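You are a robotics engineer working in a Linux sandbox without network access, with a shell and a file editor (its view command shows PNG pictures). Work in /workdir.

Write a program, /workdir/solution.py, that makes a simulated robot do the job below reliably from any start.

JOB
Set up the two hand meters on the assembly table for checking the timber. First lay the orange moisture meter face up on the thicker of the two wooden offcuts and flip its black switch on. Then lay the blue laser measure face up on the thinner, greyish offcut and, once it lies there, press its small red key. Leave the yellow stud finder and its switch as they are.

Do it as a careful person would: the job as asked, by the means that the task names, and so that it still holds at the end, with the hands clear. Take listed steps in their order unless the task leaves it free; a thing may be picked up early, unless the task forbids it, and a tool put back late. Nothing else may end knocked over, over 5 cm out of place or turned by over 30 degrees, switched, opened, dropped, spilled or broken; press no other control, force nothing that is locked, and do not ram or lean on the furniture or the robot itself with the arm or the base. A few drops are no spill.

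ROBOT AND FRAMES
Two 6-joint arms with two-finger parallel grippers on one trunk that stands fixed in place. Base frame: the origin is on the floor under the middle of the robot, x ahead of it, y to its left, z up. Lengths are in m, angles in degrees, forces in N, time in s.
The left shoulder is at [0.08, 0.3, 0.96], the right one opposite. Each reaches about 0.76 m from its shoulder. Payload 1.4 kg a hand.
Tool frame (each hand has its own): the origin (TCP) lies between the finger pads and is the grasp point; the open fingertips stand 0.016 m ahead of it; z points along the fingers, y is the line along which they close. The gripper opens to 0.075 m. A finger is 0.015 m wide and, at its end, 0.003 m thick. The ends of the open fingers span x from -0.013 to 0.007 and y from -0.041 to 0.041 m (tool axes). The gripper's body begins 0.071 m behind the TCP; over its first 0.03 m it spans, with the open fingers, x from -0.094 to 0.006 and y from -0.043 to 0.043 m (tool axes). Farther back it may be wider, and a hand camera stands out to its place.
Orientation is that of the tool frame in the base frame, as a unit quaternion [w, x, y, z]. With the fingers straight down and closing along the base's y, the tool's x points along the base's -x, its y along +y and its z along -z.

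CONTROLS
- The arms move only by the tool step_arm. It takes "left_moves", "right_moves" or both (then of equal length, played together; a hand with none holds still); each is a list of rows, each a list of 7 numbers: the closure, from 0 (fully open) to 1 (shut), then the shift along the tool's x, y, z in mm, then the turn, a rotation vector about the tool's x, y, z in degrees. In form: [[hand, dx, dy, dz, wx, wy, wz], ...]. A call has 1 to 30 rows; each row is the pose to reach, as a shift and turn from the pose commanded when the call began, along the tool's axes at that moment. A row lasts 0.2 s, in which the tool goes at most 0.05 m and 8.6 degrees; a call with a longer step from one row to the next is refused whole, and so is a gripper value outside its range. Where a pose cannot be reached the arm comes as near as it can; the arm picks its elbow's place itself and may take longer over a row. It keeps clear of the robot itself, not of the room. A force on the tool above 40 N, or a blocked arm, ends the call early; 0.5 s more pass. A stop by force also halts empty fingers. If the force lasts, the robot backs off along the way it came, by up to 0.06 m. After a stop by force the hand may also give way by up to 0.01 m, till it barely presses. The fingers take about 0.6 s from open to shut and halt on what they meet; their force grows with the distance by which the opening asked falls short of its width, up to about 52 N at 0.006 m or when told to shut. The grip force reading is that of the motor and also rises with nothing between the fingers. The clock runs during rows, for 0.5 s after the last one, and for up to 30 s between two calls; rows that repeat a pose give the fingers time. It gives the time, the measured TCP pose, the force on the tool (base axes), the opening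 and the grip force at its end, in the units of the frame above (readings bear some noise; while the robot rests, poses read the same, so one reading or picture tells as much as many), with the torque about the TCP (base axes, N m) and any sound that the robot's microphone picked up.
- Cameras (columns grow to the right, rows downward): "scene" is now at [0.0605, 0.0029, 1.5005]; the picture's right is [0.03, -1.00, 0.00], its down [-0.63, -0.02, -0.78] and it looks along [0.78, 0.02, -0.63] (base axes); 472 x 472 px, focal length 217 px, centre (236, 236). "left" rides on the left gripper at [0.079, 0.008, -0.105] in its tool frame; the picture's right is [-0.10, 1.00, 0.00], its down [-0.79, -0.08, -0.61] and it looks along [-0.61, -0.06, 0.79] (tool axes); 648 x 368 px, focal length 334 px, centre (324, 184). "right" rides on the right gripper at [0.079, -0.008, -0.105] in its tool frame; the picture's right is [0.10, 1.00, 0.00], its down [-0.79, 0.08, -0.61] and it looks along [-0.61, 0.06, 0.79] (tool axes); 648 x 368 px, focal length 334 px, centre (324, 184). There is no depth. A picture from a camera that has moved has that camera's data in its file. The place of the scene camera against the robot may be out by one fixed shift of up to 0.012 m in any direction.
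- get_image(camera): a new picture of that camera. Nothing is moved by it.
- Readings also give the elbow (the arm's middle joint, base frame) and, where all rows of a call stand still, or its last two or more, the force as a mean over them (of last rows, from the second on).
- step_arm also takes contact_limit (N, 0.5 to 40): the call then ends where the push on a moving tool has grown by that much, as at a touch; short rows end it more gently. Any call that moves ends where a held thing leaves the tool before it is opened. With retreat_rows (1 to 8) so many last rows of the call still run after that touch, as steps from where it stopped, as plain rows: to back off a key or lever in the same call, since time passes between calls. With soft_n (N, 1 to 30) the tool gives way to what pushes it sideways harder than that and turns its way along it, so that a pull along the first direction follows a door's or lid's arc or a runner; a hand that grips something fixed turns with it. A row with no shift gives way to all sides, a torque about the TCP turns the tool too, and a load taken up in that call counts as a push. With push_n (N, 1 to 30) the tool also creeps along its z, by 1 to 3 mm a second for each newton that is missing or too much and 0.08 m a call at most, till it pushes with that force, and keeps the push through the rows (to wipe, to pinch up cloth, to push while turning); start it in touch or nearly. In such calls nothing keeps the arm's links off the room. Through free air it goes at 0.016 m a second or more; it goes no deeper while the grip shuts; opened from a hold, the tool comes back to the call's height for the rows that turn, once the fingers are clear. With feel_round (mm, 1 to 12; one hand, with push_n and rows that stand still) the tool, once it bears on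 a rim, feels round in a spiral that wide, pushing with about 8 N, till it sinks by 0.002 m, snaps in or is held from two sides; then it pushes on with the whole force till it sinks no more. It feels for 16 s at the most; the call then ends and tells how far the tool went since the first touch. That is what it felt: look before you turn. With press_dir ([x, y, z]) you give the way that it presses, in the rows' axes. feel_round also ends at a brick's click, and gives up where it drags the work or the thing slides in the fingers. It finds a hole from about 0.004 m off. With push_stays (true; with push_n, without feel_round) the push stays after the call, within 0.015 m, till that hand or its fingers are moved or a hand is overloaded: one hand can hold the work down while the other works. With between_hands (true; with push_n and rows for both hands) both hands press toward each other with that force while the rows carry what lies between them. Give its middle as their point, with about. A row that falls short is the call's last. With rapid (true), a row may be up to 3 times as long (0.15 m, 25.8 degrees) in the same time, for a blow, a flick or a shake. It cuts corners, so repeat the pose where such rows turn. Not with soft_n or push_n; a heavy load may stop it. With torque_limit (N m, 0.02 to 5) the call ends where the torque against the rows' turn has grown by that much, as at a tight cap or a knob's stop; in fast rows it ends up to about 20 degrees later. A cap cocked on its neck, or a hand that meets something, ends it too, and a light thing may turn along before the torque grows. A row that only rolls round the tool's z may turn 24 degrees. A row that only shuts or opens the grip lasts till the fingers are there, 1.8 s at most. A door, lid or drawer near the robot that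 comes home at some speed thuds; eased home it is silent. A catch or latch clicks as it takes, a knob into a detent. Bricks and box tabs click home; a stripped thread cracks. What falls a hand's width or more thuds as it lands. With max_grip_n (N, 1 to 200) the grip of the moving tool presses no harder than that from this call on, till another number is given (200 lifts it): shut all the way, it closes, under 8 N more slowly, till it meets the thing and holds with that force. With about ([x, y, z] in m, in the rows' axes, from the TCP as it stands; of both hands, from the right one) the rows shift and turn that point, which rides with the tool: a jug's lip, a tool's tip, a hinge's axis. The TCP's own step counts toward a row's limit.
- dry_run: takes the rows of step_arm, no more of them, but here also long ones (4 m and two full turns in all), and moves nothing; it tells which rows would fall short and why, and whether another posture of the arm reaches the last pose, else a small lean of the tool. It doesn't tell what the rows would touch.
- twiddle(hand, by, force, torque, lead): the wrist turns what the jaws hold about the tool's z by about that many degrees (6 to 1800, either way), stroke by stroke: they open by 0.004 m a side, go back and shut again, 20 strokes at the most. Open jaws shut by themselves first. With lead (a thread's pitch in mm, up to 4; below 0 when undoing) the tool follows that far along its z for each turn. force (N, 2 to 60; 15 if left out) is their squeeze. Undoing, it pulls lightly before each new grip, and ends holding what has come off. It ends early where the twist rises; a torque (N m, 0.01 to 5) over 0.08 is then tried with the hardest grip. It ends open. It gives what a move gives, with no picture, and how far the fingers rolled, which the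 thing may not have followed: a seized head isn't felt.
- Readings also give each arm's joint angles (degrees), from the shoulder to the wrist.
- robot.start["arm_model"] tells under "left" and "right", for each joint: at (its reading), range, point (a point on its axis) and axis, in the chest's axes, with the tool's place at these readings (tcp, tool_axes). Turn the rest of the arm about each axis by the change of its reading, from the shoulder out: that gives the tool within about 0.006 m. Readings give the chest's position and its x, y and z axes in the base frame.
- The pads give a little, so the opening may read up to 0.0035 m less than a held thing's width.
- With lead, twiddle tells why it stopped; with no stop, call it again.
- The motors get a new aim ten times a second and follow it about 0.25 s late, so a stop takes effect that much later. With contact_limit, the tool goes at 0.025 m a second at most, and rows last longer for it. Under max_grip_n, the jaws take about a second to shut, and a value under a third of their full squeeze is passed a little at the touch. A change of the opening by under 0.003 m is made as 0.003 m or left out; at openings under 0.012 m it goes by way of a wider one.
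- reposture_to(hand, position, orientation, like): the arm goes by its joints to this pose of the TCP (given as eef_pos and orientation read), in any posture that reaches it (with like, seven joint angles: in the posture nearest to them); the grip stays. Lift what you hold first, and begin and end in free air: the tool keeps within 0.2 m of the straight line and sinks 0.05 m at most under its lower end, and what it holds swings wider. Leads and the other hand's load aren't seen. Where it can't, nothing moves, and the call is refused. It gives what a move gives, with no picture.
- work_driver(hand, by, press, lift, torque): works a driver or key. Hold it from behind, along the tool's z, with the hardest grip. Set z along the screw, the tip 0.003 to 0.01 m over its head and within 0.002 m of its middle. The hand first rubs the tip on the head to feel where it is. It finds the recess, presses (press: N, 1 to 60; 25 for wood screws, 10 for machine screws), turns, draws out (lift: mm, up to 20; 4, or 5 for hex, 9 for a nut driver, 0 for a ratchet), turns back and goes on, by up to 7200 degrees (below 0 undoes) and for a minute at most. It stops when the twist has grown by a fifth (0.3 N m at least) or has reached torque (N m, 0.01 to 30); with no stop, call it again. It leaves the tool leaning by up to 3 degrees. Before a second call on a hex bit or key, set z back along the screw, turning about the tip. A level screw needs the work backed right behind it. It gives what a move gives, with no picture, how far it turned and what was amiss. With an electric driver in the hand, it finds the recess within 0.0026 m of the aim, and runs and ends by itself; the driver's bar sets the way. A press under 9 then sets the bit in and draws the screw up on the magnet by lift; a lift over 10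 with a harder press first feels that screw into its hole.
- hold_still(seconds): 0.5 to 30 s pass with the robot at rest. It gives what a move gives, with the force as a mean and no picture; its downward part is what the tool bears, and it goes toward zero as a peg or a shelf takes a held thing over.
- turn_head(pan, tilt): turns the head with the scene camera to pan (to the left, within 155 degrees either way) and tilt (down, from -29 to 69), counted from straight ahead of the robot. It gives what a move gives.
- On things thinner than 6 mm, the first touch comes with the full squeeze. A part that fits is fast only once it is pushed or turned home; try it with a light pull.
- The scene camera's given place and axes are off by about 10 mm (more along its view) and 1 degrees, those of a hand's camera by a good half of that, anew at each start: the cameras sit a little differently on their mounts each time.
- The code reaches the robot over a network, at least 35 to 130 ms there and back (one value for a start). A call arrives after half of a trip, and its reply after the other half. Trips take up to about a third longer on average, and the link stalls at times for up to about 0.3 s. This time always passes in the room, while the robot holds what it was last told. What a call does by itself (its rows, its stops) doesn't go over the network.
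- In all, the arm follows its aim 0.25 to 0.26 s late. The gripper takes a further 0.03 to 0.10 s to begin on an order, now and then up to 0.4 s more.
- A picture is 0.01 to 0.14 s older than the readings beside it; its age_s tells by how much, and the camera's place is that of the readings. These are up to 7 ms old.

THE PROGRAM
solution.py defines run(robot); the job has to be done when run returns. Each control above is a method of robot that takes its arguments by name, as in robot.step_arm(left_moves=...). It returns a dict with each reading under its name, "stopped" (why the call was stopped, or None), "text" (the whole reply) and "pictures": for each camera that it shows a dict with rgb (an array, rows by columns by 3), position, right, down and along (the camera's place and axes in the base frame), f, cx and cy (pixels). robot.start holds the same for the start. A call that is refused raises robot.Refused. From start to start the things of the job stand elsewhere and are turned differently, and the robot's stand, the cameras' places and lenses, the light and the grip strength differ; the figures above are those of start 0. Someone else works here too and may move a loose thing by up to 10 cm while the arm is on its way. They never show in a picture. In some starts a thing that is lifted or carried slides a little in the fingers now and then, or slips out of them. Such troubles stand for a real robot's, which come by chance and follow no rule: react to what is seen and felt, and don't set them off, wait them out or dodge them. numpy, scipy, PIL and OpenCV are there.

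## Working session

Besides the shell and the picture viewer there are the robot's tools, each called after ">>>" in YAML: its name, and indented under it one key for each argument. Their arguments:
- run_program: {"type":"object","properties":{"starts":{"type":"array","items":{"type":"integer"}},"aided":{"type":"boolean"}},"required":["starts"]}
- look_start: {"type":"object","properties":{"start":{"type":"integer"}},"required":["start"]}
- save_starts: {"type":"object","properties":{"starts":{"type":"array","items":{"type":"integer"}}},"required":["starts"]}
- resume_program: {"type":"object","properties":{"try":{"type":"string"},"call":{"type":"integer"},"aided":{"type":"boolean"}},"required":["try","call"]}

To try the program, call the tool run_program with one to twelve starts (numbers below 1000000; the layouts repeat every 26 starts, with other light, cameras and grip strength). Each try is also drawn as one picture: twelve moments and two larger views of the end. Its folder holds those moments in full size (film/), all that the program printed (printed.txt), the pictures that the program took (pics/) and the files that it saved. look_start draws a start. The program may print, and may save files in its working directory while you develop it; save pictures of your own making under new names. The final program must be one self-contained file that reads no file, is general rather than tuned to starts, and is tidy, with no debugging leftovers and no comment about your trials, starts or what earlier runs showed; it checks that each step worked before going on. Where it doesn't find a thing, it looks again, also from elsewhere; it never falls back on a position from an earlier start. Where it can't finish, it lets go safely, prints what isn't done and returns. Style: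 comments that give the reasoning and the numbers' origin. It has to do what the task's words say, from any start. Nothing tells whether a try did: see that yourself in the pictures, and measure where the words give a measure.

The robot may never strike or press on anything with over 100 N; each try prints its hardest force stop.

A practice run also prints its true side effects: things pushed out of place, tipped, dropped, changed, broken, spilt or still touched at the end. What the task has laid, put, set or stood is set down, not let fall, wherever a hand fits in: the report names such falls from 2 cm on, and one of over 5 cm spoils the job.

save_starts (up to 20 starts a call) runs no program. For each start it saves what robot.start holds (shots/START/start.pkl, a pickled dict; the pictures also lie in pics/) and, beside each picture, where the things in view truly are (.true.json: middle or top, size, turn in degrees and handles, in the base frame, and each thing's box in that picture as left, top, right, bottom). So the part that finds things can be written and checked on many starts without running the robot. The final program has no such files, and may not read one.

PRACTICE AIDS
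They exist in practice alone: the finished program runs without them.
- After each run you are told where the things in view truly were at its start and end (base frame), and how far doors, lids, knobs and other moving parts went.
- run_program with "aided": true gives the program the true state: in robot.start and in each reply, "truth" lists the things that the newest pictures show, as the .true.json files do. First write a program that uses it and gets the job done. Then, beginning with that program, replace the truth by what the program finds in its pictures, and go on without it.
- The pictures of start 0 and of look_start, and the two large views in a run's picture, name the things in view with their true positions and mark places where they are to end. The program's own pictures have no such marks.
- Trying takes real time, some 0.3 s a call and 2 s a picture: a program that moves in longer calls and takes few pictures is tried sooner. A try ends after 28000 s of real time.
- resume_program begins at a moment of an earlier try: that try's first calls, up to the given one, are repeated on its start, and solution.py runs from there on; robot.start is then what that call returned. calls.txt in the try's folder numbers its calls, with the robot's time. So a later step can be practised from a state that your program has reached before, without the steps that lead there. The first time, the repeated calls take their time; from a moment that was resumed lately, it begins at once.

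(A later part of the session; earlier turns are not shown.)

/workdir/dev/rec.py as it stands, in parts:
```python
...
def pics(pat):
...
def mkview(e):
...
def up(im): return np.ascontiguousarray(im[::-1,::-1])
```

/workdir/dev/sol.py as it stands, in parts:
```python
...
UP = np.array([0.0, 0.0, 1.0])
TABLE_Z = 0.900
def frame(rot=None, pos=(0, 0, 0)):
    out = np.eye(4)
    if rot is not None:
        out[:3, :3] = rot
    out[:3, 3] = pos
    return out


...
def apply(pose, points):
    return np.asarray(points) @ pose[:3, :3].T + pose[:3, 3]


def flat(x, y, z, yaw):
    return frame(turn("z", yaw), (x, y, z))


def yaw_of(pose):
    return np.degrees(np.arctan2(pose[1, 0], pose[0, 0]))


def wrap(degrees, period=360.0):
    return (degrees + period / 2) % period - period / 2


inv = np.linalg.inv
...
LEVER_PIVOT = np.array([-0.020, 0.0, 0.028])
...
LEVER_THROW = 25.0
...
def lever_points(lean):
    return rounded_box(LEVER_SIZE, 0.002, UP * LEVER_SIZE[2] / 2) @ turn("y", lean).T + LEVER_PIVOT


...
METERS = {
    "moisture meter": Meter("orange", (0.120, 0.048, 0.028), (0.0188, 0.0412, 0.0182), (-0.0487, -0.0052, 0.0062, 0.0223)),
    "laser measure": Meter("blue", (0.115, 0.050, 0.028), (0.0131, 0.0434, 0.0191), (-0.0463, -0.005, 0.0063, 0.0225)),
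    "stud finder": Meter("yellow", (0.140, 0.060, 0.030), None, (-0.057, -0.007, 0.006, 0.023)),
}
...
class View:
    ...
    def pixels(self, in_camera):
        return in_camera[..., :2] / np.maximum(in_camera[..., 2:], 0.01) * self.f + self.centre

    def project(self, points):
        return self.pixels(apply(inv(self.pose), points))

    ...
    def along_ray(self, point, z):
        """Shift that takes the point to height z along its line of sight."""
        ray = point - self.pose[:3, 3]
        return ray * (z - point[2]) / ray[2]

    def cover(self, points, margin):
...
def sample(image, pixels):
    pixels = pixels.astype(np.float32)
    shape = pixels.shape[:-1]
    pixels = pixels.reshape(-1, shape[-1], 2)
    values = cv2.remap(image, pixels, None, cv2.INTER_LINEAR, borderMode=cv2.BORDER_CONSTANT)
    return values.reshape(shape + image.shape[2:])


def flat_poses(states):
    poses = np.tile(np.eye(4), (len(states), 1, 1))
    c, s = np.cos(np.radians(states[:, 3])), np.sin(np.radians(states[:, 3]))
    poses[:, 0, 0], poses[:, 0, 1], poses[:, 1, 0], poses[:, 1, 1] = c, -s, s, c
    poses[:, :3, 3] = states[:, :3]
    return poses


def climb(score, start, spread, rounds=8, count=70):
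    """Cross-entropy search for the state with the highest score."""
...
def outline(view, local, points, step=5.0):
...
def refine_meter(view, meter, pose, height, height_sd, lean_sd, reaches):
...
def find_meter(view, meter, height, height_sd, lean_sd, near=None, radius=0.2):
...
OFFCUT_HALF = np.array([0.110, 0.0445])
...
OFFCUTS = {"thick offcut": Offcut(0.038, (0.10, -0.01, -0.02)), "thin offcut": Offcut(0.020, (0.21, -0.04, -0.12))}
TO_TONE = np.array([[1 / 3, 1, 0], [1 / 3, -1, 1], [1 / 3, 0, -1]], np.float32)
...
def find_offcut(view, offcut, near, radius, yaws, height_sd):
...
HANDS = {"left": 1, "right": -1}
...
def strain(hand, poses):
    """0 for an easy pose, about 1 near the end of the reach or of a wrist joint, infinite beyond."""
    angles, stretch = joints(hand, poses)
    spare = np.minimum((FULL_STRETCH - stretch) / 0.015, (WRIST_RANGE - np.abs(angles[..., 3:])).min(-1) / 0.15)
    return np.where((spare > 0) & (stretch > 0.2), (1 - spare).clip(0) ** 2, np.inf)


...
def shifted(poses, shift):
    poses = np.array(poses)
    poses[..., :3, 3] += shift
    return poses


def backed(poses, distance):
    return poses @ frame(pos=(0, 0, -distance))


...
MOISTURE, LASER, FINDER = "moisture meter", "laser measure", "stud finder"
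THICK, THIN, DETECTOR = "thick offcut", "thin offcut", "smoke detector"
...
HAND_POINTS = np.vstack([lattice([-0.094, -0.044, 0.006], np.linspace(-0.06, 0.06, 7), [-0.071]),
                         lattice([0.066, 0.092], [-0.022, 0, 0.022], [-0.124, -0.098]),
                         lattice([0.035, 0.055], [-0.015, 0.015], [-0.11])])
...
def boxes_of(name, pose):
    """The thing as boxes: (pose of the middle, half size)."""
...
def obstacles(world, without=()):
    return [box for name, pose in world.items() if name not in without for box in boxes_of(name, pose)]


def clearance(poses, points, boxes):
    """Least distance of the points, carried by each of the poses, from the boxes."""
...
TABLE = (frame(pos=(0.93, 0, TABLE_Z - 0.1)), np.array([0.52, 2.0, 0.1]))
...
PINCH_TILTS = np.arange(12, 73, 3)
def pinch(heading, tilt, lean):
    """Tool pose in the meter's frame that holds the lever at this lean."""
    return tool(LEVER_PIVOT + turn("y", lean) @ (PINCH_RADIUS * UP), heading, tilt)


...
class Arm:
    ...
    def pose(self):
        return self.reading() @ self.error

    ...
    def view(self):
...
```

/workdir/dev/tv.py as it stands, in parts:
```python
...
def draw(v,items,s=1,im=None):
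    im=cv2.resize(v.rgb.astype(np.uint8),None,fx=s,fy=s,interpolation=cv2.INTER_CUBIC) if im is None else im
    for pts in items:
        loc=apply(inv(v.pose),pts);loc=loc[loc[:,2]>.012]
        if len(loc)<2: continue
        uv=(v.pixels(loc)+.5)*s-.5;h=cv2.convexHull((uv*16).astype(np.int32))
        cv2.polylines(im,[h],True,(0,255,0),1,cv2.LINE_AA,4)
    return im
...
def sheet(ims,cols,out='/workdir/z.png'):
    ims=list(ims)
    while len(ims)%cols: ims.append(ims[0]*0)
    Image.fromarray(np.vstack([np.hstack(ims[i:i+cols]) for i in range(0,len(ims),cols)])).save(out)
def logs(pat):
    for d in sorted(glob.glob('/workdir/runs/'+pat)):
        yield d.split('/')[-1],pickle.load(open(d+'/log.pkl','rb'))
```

View /workdir/z.png

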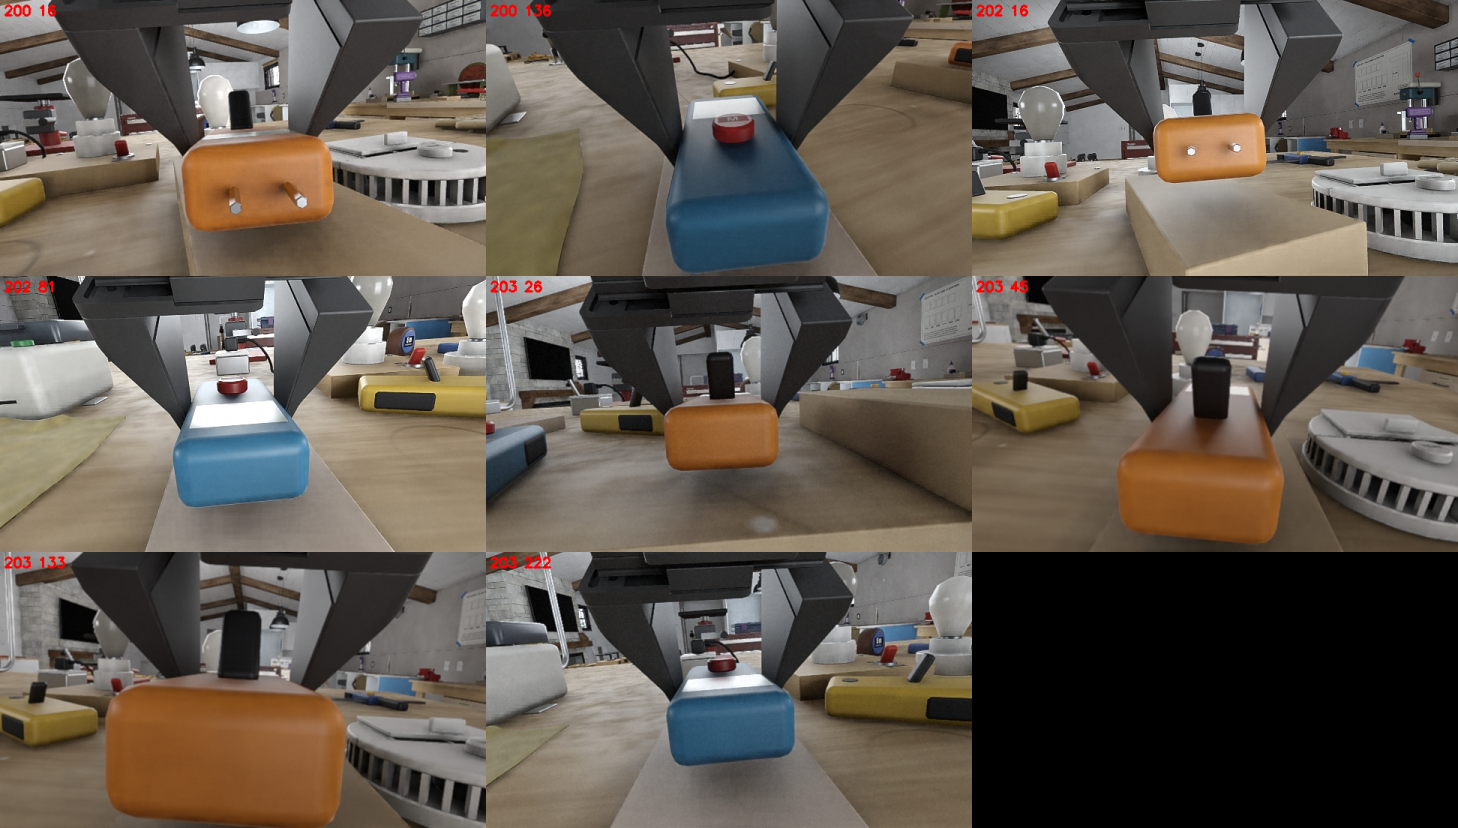

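```bash
cd /workdir/dev; cat > t32.py <<'E'
import json,glob,numpy as np,collections
A=collections.defaultdict(list)
for s in range(26):
    T={}
    for f in glob.glob('/workdir/shots/%d/pics/*.true.json'%s):
        d=json.load(open(f))
        for t in (d if isinstance(d,list) else d.get('things',d.get('truth'))): T[t['name']]=t
    k=np.array(T['stud offcut']['centre']);n=np.array(T['floor plank offcut']['centre'])
    for nm,t in T.items():
        if 'centre' in t: A[nm].append(list(t['centre'])+[t['centre'][1]-k[1],t['centre'][1]-n[1]]+list(t.get('size',[0,0,0]))+[((t.get('yaw') or 0)+90)%180-90])
np.set_printoptions(precision=2,suppress=True,linewidth=200)
for nm,v in A.items():
    v=np.array(v);print('%-26s'%nm[:26],len(v),'min',v.min(0)[[0,1,3,4,8]],'max',v.max(0)[[0,1,3,4,8]],'size',v[0,5:8])
E
python3 t32.py
```

```text
moisture meter             26 min [  0.49  -0.15   0.1   -0.36 -90.  ] max [ 0.64  0.1   0.16 -0.22 89.  ] size [0.05 0.13 0.03]
stud offcut                26 min [  0.53  -0.28   0.    -0.48 -15.  ] max [ 0.68 -0.03  0.   -0.32 16.  ] size [0.22 0.09 0.04]
laser measure              26 min [  0.47  -0.04   0.18  -0.24 -90.  ] max [ 0.63  0.24  0.3  -0.11 80.  ] size [0.05 0.12 0.03]
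floor plank offcut         26 min [  0.5    0.14   0.32   0.   -72.  ] max [ 0.69  0.39  0.48  0.   89.  ] size [0.22 0.09 0.02]
stud finder                26 min [  0.65  -0.17   0.07  -0.35 -90.  ] max [ 0.79  0.2   0.26 -0.1  88.  ] size [0.06 0.14 0.03]
smoke detector test button 18 min [ 0.53 -0.37 -0.18 -0.67  0.  ] max [ 0.63 -0.19 -0.14 -0.5   0.  ] size [0. 0. 0.]
smoke detector             26 min [  0.56  -0.47  -0.2   -0.67 -90.  ] max [  0.66  -0.19  -0.14  -0.5  -90.  ] size [0.14 0.14 0.04]
smoke detector battery cov 25 min [ 0.58 -0.47 -0.2  -0.67  0.  ] max [ 0.68 -0.19 -0.14 -0.5   0.  ] size [0. 0. 0.]
wire nut                   9 min [  0.53  -0.38  -0.27  -0.68 -90.  ] max [ 0.54 -0.22 -0.09 -0.48 76.  ] size [0.02 0.02 0.03]
dry cell                   24 min [  0.56  -0.17  -0.02  -0.39 -90.  ] max [  0.64   0.03   0.15  -0.26 -86.  ] size [0.05 0.01 0.01]
batteries drawer           26 min [ 0.65 -0.35 -0.2  -0.56  0.  ] max [ 0.7  -0.15 -0.   -0.43  0.  ] size [0. 0. 0.]
dust cloth                 25 min [0.62 0.4  0.55 0.19 0.  ] max [0.67 0.6  0.74 0.32 0.  ] size [0. 0. 0.]
work gloves                11 min [ 0.72 -0.6  -0.57 -0.95 -2.  ] max [ 0.77 -0.55 -0.43 -0.84 -2.  ] size [0.27 0.16 0.03]
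nine volt battery          13 min [  0.57  -0.53  -0.48  -0.83 -70.  ] max [  0.57  -0.48  -0.29  -0.72 -70.  ] size [0.05 0.03 0.02]
wood dowel                 2 min [  0.55   0.62   0.81   0.44 -85.  ] max [ 0.63  0.66  0.94  0.53 88.  ] size [0.05 0.01 0.01]
moisture meter switch      4 min [ 0.49 -0.07  0.12 -0.36  0.  ] max [ 0.67  0.08  0.14 -0.28  0.  ] size [0. 0. 0.]
magnetic catch             3 min [ 0.57  0.54  0.7   0.36 84.  ] max [ 0.62  0.64  0.83  0.42 84.  ] size [0.05 0.02 0.01]
stud finder switch         1 min [ 0.66  0.04  0.17 -0.24  0.  ] max [ 0.66  0.04  0.17 -0.24  0.  ] size [0. 0. 0.]
tag printer print button   1 min [0.78 0.51 0.7  0.29 0.  ] max [0.78 0.51 0.7  0.29 0.  ] size [0. 0. 0.]
```

View /workdir/start0/pics/000_scene.png

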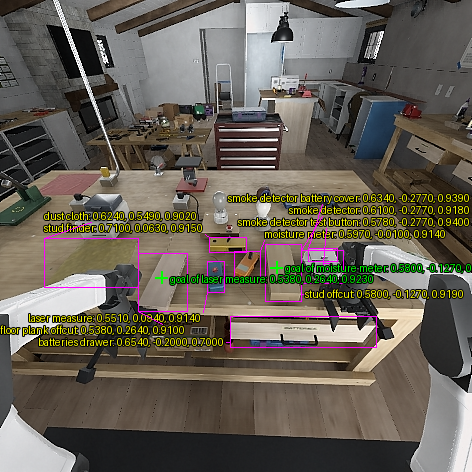

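```bash
cd /workdir/dev; cat > t33.py <<'E'
from rec import *
def slopes_of(image):
    return np.dstack([cv2.Sobel(image, -1, 1, 0), cv2.Sobel(image, -1, 0, 1)]) / 8
def lever_lean(view, pose):
    slopes = slopes_of(view.logs.mean(2))
    local = inv(view.pose) @ pose
    shifts = np.stack(np.meshgrid(*[np.arange(-3, 3.1, 0.5)] * 2), -1).reshape(-1, 1, 2)
    leans, scores = np.arange(-LEVER_THROW - 5, LEVER_THROW + 6, 1.0), []
    for lean in leans:
        points, normals = outline(view, local, lever_points(lean), 1.5)
        rise = (sample(slopes, view.pixels(apply(local, points)) + shifts) * normals).sum(2)
        scores.append((np.tanh(rise / 0.2).mean(1) - 0.004 * (shifts[:, 0] ** 2).sum(1)).max())
    return leans[np.argmax(scores)], max(scores)
def digits(view, meter, pose):
    (x0, y0, z), (x1, y1, _) = meter.display[0], meter.display[-1]
    grid = np.stack(np.meshgrid(np.arange(x0 + 0.003, x1 - 0.003, 0.0005), np.arange(y0 + 0.003, y1 - 0.003, 0.0005), z), -1)[:, :, 0]
    shade = sample(view.logs.mean(2), view.project(apply(pose, grid)))
    ink = cv2.morphologyEx(shade, cv2.MORPH_BLACKHAT, np.ones((9, 9), np.uint8))
    return np.percentile(ink, 90)
for e in pics('01[89]*'):
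    if e['cam']=='scene' or 'carry' in e['who']: continue
    for name in (MOISTURE,LASER):
        if ('press_key' in e['who'])!=(name==LASER): continue
        v=mkview(e);P=e['world'][name]
        if np.linalg.norm(P[:3,3]-e['arm']['pose'][:3,3])>.2: continue
        M=METERS[name]
        Q=find_meter(v,M,P[2,3],.012,3,P[:3,3],.12) if 'come_up' in e['who'] else P
        if Q is None: continue
        P,q,s=refine_meter(v,M,Q,P[2,3],.012,3,(16,12,8,5,3,3))
        eye=apply(inv(P),v.pose[:3,3])-LEVER_PIVOT
        az=np.degrees(np.arctan2(eye[1],eye[0]));el=np.degrees(np.arcsin(eye[2]/np.linalg.norm(eye)))
        if name==MOISTURE and abs(wrap(az,180))<10 and e['n']%3: continue
        now=e['tr'].get('moisture meter switch',{}).get('now')
        print(e['run'][-3:],e['n'],name[:5],e['who'][-3][:7],'q%.2f az %4.0f el %2.0f d %.2f'%(q,az,el,np.linalg.norm(eye)),'ink %.2f'%digits(v,M,P),*(('lean %.0f q %.2f'%lever_lean(v,P),'true',now and now-25) if name==MOISTURE else ()))
E
python3 t33.py
```

```text
200 8 moist f q0.82 az   33 el 29 d 0.29 ink 0.01 lean -24 q 0.79 true -0.0
200 12 moist f q0.82 az   -1 el 13 d 0.22 ink 0.03 lean -30 q 0.76 true -0.0
200 23 moist f q0.81 az   34 el 33 d 0.29 ink 0.01 lean -26 q 0.78 true -0.0
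200 27 moist f q0.88 az    1 el 16 d 0.21 ink 0.02 lean -30 q 0.72 true -0.0
200 35 moist f q0.78 az   33 el 33 d 0.29 ink 0.01 lean -26 q 0.79 true -0.0
200 45 moist f q0.79 az   33 el 33 d 0.29 ink 0.01 lean -27 q 0.78 true -0.0
200 51 moist f q0.89 az    1 el 16 d 0.21 ink 0.01 lean -30 q 0.73 true -0.0
200 68 moist f q0.84 az  -35 el 21 d 0.24 ink 0.01 lean -25 q 0.84 true -0.0
200 78 moist f q0.83 az  -38 el 31 d 0.25 ink 0.01 lean -25 q 0.72 true -0.0
200 88 moist f q0.83 az  -39 el 33 d 0.24 ink 0.01 lean -25 q 0.71 true -0.0
200 90 moist f q0.49 az   -4 el 14 d 0.11 ink 0.00 lean 18 q 0.43 true -0.0
201 8 moist f q0.82 az -140 el 35 d 0.25 ink 0.01 lean -26 q 0.87 true -0.0
201 27 moist f q0.88 az -141 el 29 d 0.21 ink 0.01 lean -26 q 0.91 true -0.0
201 35 moist f q0.91 az -140 el 43 d 0.20 ink 0.01 lean -26 q 0.55 true -0.0
201 42 moist f q0.91 az -141 el 43 d 0.20 ink 0.01 lean -26 q 0.46 true -0.0
201 49 moist f q0.95 az -140 el 42 d 0.20 ink 0.01 lean -26 q 0.61 true -0.0
201 56 moist f q0.90 az -141 el 43 d 0.20 ink 0.01 lean -27 q 0.45 true -0.0
201 63 moist f q0.92 az -141 el 43 d 0.20 ink 0.01 lean -27 q 0.45 true -0.0
201 70 moist f q0.93 az -141 el 43 d 0.20 ink 0.01 lean -26 q 0.54 true -0.0
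200 8 moist f q0.80 az  -29 el 41 d 0.27 ink 0.01 lean -25 q 0.77 true -0.0
200 27 moist f q0.78 az  -22 el 26 d 0.28 ink 0.01 lean -25 q 0.72 true -0.0
200 91 moist f q0.80 az  -22 el 27 d 0.28 ink 0.40 lean 8 q 0.90 true 6.399999999999999
200 93 moist f q0.83 az   -5 el 15 d 0.17 ink 0.40 lean -8 q 0.89 true 6.399999999999999
200 147 laser f q0.92 az -160 el 44 d 0.24 ink 0.01
200 149 laser f q0.93 az -157 el 46 d 0.18 ink 0.01
200 151 laser f q0.98 az -156 el 43 d 0.14 ink 0.02
200 154 laser f q0.83 az -156 el 40 d 0.13 ink 0.06
202 27 moist f q0.78 az   28 el 32 d 0.28 ink 0.01 lean -28 q 0.80 true -0.0
202 92 laser f q0.98 az   -2 el 34 d 0.29 ink 0.01
202 94 laser f q1.00 az    1 el 33 d 0.20 ink 0.01
202 96 laser f q0.88 az    1 el 29 d 0.17 ink 0.01
202 99 laser f q0.91 az    1 el 24 d 0.16 ink 0.34
203 8 moist f q0.88 az  -94 el 41 d 0.25 ink 0.01 lean -24 q 0.58 true -0.0
203 10 moist f q0.75 az -162 el 14 d 0.23 ink 0.03 lean -30 q 0.87 true -0.0
203 18 moist f q0.90 az -166 el 29 d 0.27 ink 0.01 lean -28 q 0.90 true -0.0
203 37 moist f q0.84 az -147 el 43 d 0.25 ink 0.01 lean -26 q 0.80 true -0.0
203 39 moist f q1.00 az -175 el 32 d 0.16 ink 0.01 lean -28 q 0.93 true -0.0
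203 56 moist f q0.90 az -160 el 43 d 0.25 ink 0.01 lean -27 q 0.83 true -0.0
203 78 moist f q0.95 az -177 el 41 d 0.18 ink 0.20 lean 22 q 0.82 true 25.0
203 87 moist f q0.95 az -175 el 37 d 0.19 ink 0.13 lean 20 q 0.85 true 25.0
203 111 moist f q0.94 az -177 el 33 d 0.18 ink 0.16 lean 19 q 0.86 true 25.0
203 125 moist f q0.78 az -160 el 33 d 0.25 ink 0.04 lean 25 q 0.88 true 25.0
203 144 moist f q0.90 az -162 el 42 d 0.25 ink 0.14 lean 21 q 0.80 true 25.0
203 168 moist f q0.95 az -177 el 42 d 0.18 ink 0.20 lean 20 q 0.82 true 25.0
203 177 moist f q0.96 az -175 el 36 d 0.19 ink 0.13 lean 21 q 0.86 true 25.0
203 206 moist f q0.80 az -161 el 33 d 0.25 ink 0.04 lean 24 q 0.88 true 25.0
203 233 laser f q0.98 az   -9 el 31 d 0.30 ink 0.02
203 235 laser f q0.88 az  -10 el 25 d 0.21 ink 0.01
203 237 laser f q0.81 az  -10 el 21 d 0.17 ink 0.02
203 240 laser f q0.49 az  -11 el 16 d 0.16 ink 0.09
```

```bash
cd /workdir/dev; cat > t34.py <<'E'
from rec import *
ims=[]
for e in pics('019*'):
    k=(e['run'][-3:],e['n'])
    if k in [('203',125),('203',144),('200',154),('203',240),('202',99)]:
        name=LASER if 'press_key' in e['who'] else MOISTURE
        v=mkview(e);P=e['world'][name]
        P,q,s=refine_meter(v,METERS[name],P,P[2,3],.012,3,(16,12,8,5,3,3))
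        c=v.project(apply(P,[0.02,0,0.03])).astype(int)
        im=draw(v,[apply(P,METERS[name].display)],2)
        im=cv2.copyMakeBorder(im,200,200,200,200,cv2.BORDER_CONSTANT)
        im=up(im[2*c[1]+200-110:2*c[1]+200+110,2*c[0]+200-120:2*c[0]+200+120])
        cv2.putText(im,'%s %d'%k,(5,20),0,.6,(255,0,0),2)
        ims.append(im)
sheet(ims,5)
E
python3 t34.py
```

```text
(no output)
```

View /workdir/z.png

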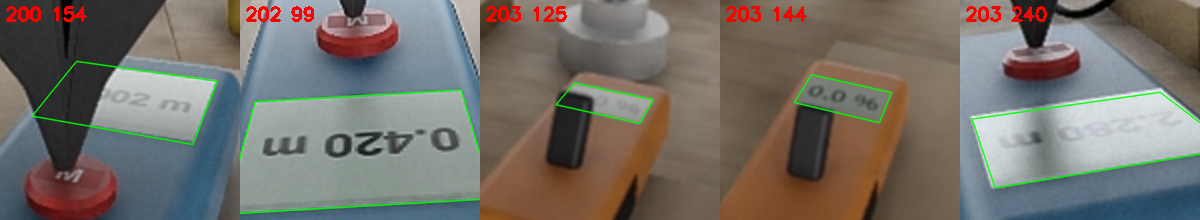

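```bash
cd /workdir/dev; cat > t35.py <<'E'
from rec import *
def rim_strength(view, offcut, states):
    """For each pose of the offcut: how clearly the weaker of its two long edges shows."""
    local = inv(view.pose) @ flat_poses(states)
    weakest = np.inf
    for side in (-1, 1):
        edge = np.linspace((-1, side, 1), (1, side, 1), 56) * (*OFFCUT_HALF, offcut.height)
        points = edge @ local[:, :3, :3].transpose(0, 2, 1) + local[:, None, :3, 3]
        pixels = view.pixels(points)
        way = np.gradient(pixels, axis=1)
        length = np.linalg.norm(way, axis=2, keepdims=True) + 1e-9
        across = 2.5 * way[..., ::-1] * (1, -1) / length
        seen = np.minimum(sample(view.free, pixels + across), sample(view.free, pixels - across)) > 0.99
        weight = length * (seen & (points[..., 2] > 0.02))[..., None]
        step = (sample(view.tone, pixels + across) - sample(view.tone, pixels - across)) @ TO_TONE / (0.05, 0.02, 0.02)
        step /= np.sqrt(1 + (step ** 2).sum(2, keepdims=True))
        weakest = np.minimum(weakest, np.linalg.norm((weight * step).sum(1), axis=1) / (weight.sum((1, 2)) + 25))
    return weakest
def check_offcut(view, offcut, pose):
    offsets = np.stack(np.meshgrid(np.arange(-0.024, 0.0241, 0.0012), np.arange(-0.006, 0.0061, 0.002), np.arange(-6, 6.1, 1.0)), -1).reshape(-1, 3)
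    states = np.c_[pose[:3, 3] + offsets[:, :1] * pose[:3, 1] + offsets[:, 1:2] * UP, yaw_of(pose) + offsets[:, 2]]
    def score(states): return rim_strength(view, offcut, states)
    state, quality = climb(score, states[score(states).argmax()], [0.0005, 0.0005, 0.001, 0.5], rounds=4)
    return flat(*state), quality
if __name__=='__main__':
  k=0;ims=[]
  for e in pics('019*'):
    if e['cam']!='scene' and e['who'][-2:]==['carry','view']:
        k+=1
        if k%2: continue
        v=mkview(e);A=e['arm']['pose']
        base=min(OFFCUTS,key=lambda b:np.linalg.norm(e['world'][b][:2,3]-A[:2,3]));name=MOISTURE if base==THICK else LASER
        held=cv2.dilate((v.maps[METERS[name].colour]>.5).astype(np.uint8),np.ones((7,7),np.uint8));v.free*=1-held
        t=time.time();P0=e['world'][base];P,q=check_offcut(v,OFFCUTS[base],P0);t=time.time()-t
        print(e['run'][-3:],e['n'],'q %.2f'%q,(inv(P0)@P)[:3,3]*1000,'%.1f'%wrap(yaw_of(P)-yaw_of(P0)),'t %.1f'%t,'neg',['%.2f'%check_offcut(v,OFFCUTS[base],P0@frame(pos=(0,d,0)))[1] for d in(-.09,-.07,-.045,.045,.07,.09)])
        im=v.rgb.astype(np.uint8).copy()
        for s in(-1,1):
            E=apply(P,np.linspace((-1,s,1),(1,s,1),30)*(*OFFCUT_HALF,OFFCUTS[base].height))
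            for p in v.project(E[apply(inv(v.pose),E)[:,2]>.02]): cv2.circle(im,tuple(p.round().astype(int).tolist()),2,(0,255,0),-1)
        ims.append(cv2.resize(up(im),None,fx=.5,fy=.5,interpolation=cv2.INTER_AREA))
  sheet(ims,4)
E
python3 t35.py
```

```text
200 16 q 0.62 [ 0.088 -3.891  4.912] 1.3 t 0.2 neg ['0.52', '0.46', '0.52', '0.52', '0.65', '0.65']
200 136 q 0.81 [1.883 1.423 0.244] 2.2 t 0.1 neg ['0.31', '0.31', '0.34', '0.29', '0.24', '0.23']
202 16 q 0.62 [-1.107  2.651  0.101] -0.4 t 0.2 neg ['0.63', '0.59', '0.49', '0.46', '0.48', '0.39']
202 81 q 0.81 [-0.995 -2.946 -0.123] 0.9 t 0.2 neg ['0.41', '0.41', '0.29', '0.36', '0.45', '0.45']
203 26 q 0.64 [ 0.905 14.49  -2.085] 6.5 t 0.2 neg ['0.62', '0.72', '0.71', '0.75', '0.74', '0.67']
203 45 q 0.61 [ 0.222  5.969 -0.076] 3.0 t 0.2 neg ['0.52', '0.53', '0.53', '0.47', '0.59', '0.59']
203 133 q 0.46 [ 0.315 10.115  5.892] -2.6 t 0.2 neg ['0.43', '0.40', '0.40', '0.38', '0.33', '0.67']
203 222 q 0.81 [-0.325 -2.187 -2.16 ] -1.1 t 0.2 neg ['0.52', '0.52', '0.48', '0.47', '0.35', '0.43']
```

View /workdir/z.png

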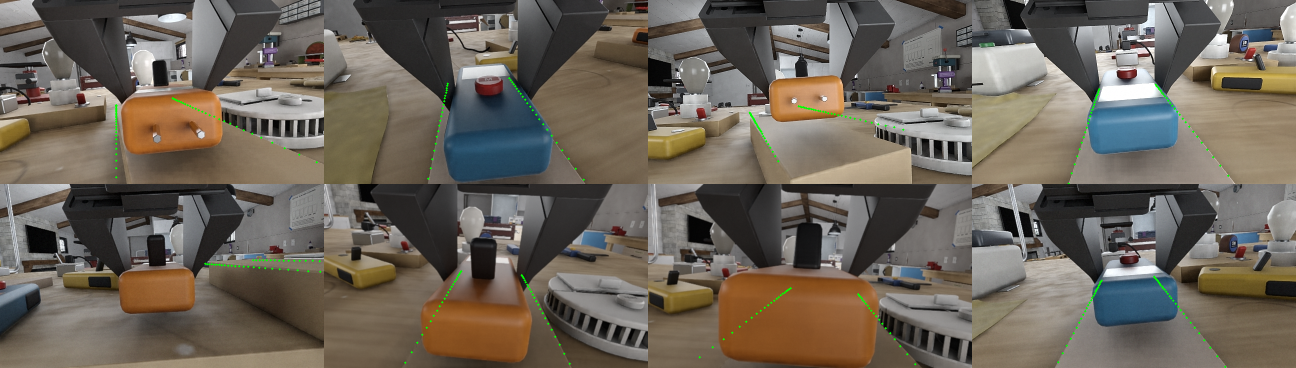

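```bash
cd /workdir/dev; cat > t36.py <<'E'
from rec import *
for x,y in[(0.574,-0.037),(0.55,-0.1),(0.62,-0.1),(0.66,-0.2),(0.6,-0.2)]:
  P=flat(x,y,.938,170);W={MOISTURE:P,THICK:flat(x+.01,y,.9,0)}
  for hand in HANDS:
    poses=P@np.array([[pinch(180,t,l) for t in PINCH_TILTS] for l in(-25,25)])
    boxes=obstacles(W,[MOISTURE])+boxes_of(MOISTURE,P)[:1]+[TABLE]
    a=np.isfinite(strain(hand,poses));b=np.isfinite(strain(hand,backed(poses,.04)));c=clearance(poses,HAND_POINTS,boxes)>.008
    f=lambda m:(PINCH_TILTS[m][[0,-1]] if m.any() else None)
    print(x,y,hand,'reach',f(a[0]),f(a[1]),'backed',f(b.all(0)),'clear',f(c[0]),f(c[1]))
E
python3 t36.py
```

```text
0.574 -0.037 left reach [57 72] [54 72] backed [54 72] clear [12 63] [12 66]
0.574 -0.037 right reach [51 72] [48 72] backed [51 72] clear [12 63] [12 66]
0.55 -0.1 left reach [63 72] [60 72] backed [57 72] clear [12 63] [12 66]
0.55 -0.1 right reach [39 72] [36 72] backed [39 72] clear [12 63] [12 66]
0.62 -0.1 left reach None [72 72] backed [69 72] clear [12 63] [12 66]
0.62 -0.1 right reach [54 72] [51 72] backed [51 72] clear [12 63] [12 66]
0.66 -0.2 left reach None None backed None clear [12 63] [12 66]
0.66 -0.2 right reach [54 72] [51 72] backed [51 72] clear [12 63] [12 66]
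0.6 -0.2 left reach None None backed None clear [12 63] [12 66]
0.6 -0.2 right reach [42 72] [36 72] backed [39 72] clear [12 63] [12 66]
```

```bash
cd /workdir/dev; cat > t37.py <<'E'
from rec import *
ims=[]
for e in pics('019*'):
    if e['cam']!='scene': continue
    v=mkview(e);tr=e['tr']
    W={}
    for n,m in METERS.items():
        P=find_meter(v,m,TABLE_Z,.002,1,np.array([.5,.03]),.42)
        if P is not None: W[n]=P
    for n,P in W.items(): v.cover(apply(P,METERS[n].hull),1)
    for b,n in((THICK,MOISTURE),(THIN,LASER)):
        if tr[n]['centre'][2]<.92 or b not in e['world']: continue
        if b==THICK and e['n']>100 and e['run'][-3:]!='203': continue
        old=e['world'][b];y=yaw_of(old)
        P,q,s=find_offcut(v,OFFCUTS[b],old[:2,3],.115,y+np.arange(-8,9,4),.008)
        P=shifted(P,v.along_ray(P[:3,3],TABLE_Z))
        K,k,_=find_offcut(v,OFFCUTS[b],old[:2,3],.001,[y],.008)
        print(e['run'][-3:],e['n'],b,'q %.2f'%q,(P-old)[:2,3]*1000,'%.0f'%wrap(yaw_of(P)-y,180),'kept %.2f'%k,(K-old)[:2,3]*1000)
        c=v.project(old[:3,3]).astype(int)
        im=draw(v,[apply(P,OFFCUTS[b].hull[OFFCUTS[b].hull[:,2]>.01])],3) if 0 else cv2.resize(v.rgb.astype(np.uint8),None,fx=3,fy=3,interpolation=cv2.INTER_CUBIC)
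        ims.append(im[3*c[1]-130:3*c[1]+110,3*c[0]-100:3*c[0]+100])
sheet(ims[:12],6)
E
python3 t37.py
```

```text
Traceback (most recent call last):
  File "/workdir/dev/t37.py", line 17, in <module>
    K,k,_=find_offcut(v,OFFCUTS[b],old[:2,3],.001,[y],.008)
          ~~~~~~~~~~~^^^^^^^^^^^^^^^^^^^^^^^^^^^^^^^^^^^^^^
  File "/workdir/dev/sol.py", line 431, in find_offcut
    scores = offcut_score(view, offcut, states, 0.010)[0]
             ~~~~~~~~~~~~^^^^^^^^^^^^^^^^^^^^^^^^^^^^^
  File "/workdir/dev/sol.py", line 409, in offcut_score
    tone, seen = sample(view.tone, pixels) @ TO_TONE, sample(view.free, pixels) > 0.99
                 ~~~~~~^^^^^^^^^^^^^^^^^^^
  File "/workdir/dev/sol.py", line 187, in sample
    values = cv2.remap(image, pixels, None, cv2.INTER_LINEAR, borderMode=cv2.BORDER_CONSTANT)
cv2.error: OpenCV(4.12.0) /io/opencv/modules/imgproc/src/imgwarp.cpp:1703: error: (-215:Assertion failed) !_map1.empty() in function 'remap'
```

View /workdir/z.png

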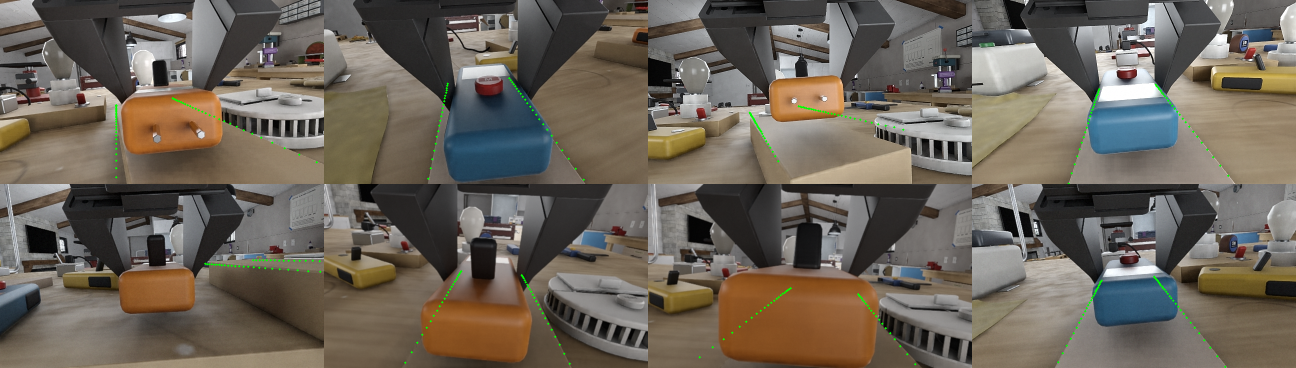

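```bash
cd /workdir/dev; cat > t37.py <<'E'
from rec import *
CELL=0.003
def top_down(view, offcut, pose, cells):
    xs, ys = (CELL * np.arange(-n, n + 1) for n in np.round(OFFCUT_HALF / CELL) + cells)
    pixels = view.project(apply(pose, np.stack(np.meshgrid(xs, ys, offcut.height), -1)[:, :, 0]))
    seen = (sample(view.free, pixels) > 0.99).astype(np.float32)
    tone = sample(view.tone, pixels) @ TO_TONE / np.float32([0.06, 0.03, 0.03])
    around = cv2.GaussianBlur(tone * seen[..., None], (0, 0), 3) / (cv2.GaussianBlur(seen, (0, 0), 3)[..., None] + 1e-4)
    return np.tanh(tone - around) * seen[..., None], seen
def follow_offcut(views, offcut, pose, portrait):
    reach=38
    detail, known = portrait
    common = own = found = 0
    for view in views:
        area, seen = top_down(view, offcut, pose, 3 + reach)
        common = common + cv2.matchTemplate(area, detail, cv2.TM_CCORR)
        own = own + cv2.matchTemplate(seen, (detail ** 2).sum(2), cv2.TM_CCORR)
        found = found + cv2.matchTemplate((area ** 2).sum(2), known, cv2.TM_CCORR)
    match = common / (np.sqrt((own * found).clip(0)) + 0.1 * (detail ** 2).sum())
    row, column = np.unravel_index(match.argmax(), match.shape)
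    m=match.copy();m[max(row-6,0):row+7,max(column-6,0):column+7]=0
    return CELL*(column-reach),CELL*(row-reach),match.max(),m.max()
PO={}
for e in pics('019*'):
    if e['cam']!='scene': continue
    v=mkview(e);tr=e['tr']
    for n,m in METERS.items():
        P=find_meter(v,m,TABLE_Z,.002,1,np.array([.5,.03]),.42)
        if P is not None: v.cover(apply(P,METERS[n].hull),2)
    out=[]
    for b in OFFCUTS:
        k=(e['run'],b)
        if k not in PO:
            P=find_offcut(v,OFFCUTS[b],(.62,.03),.5,range(0,180,6),.008)[0];P=shifted(P,v.along_ray(P[:3,3],TABLE_Z))
            PO[k]=P,top_down(v,OFFCUTS[b],P,3)
        else: out.append('%s %.3f %.3f q %.2f 2nd %.2f'%(b[:5],*follow_offcut([v],OFFCUTS[b],shifted(PO[k][0],e['shift']),PO[k][1])))
    print(e['run'][-3:],e['n'],out)
E
python3 t37.py
```

```text
200 6 []
200 25 ['thick 0.000 0.000 q 0.62 2nd 0.45', 'thin  0.000 0.000 q 0.63 2nd 0.40']
200 89 ['thick 0.000 0.000 q 0.67 2nd 0.51', 'thin  0.000 0.000 q 0.63 2nd 0.40']
200 126 ['thick 0.000 0.000 q 0.66 2nd 0.51', 'thin  0.000 0.000 q 0.63 2nd 0.39']
200 145 ['thick 0.000 0.000 q 0.66 2nd 0.50', 'thin  0.003 0.012 q 0.35 2nd 0.34']
202 6 []
202 25 ['thick 0.000 0.000 q 0.56 2nd 0.39', 'thin  0.000 0.000 q 0.70 2nd 0.55']
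202 71 ['thick 0.000 0.000 q 0.52 2nd 0.32', 'thin  0.000 0.000 q 0.71 2nd 0.55']
202 90 ['thick 0.000 0.000 q 0.53 2nd 0.34', 'thin  -0.003 -0.003 q 0.54 2nd 0.38']
203 6 []
203 16 ['thick 0.000 0.000 q 0.79 2nd 0.65', 'thin  0.000 0.000 q 0.80 2nd 0.70']
203 35 ['thick 0.000 0.000 q 0.82 2nd 0.67', 'thin  0.000 0.000 q 0.80 2nd 0.69']
203 54 ['thick 0.000 0.000 q 0.40 2nd 0.30', 'thin  0.000 0.000 q 0.80 2nd 0.69']
203 123 ['thick 0.000 0.000 q 0.64 2nd 0.55', 'thin  0.000 0.000 q 0.80 2nd 0.70']
203 142 ['thick 0.000 0.000 q 0.48 2nd 0.39', 'thin  0.000 0.000 q 0.81 2nd 0.70']
203 204 ['thick 0.000 0.000 q 0.59 2nd 0.50', 'thin  0.000 0.000 q 0.81 2nd 0.69']
203 212 ['thick 0.000 0.000 q 0.59 2nd 0.50', 'thin  0.000 0.000 q 0.81 2nd 0.69']
203 231 ['thick 0.000 0.000 q 0.60 2nd 0.50', 'thin  0.015 0.003 q 0.55 2nd 0.49']
```

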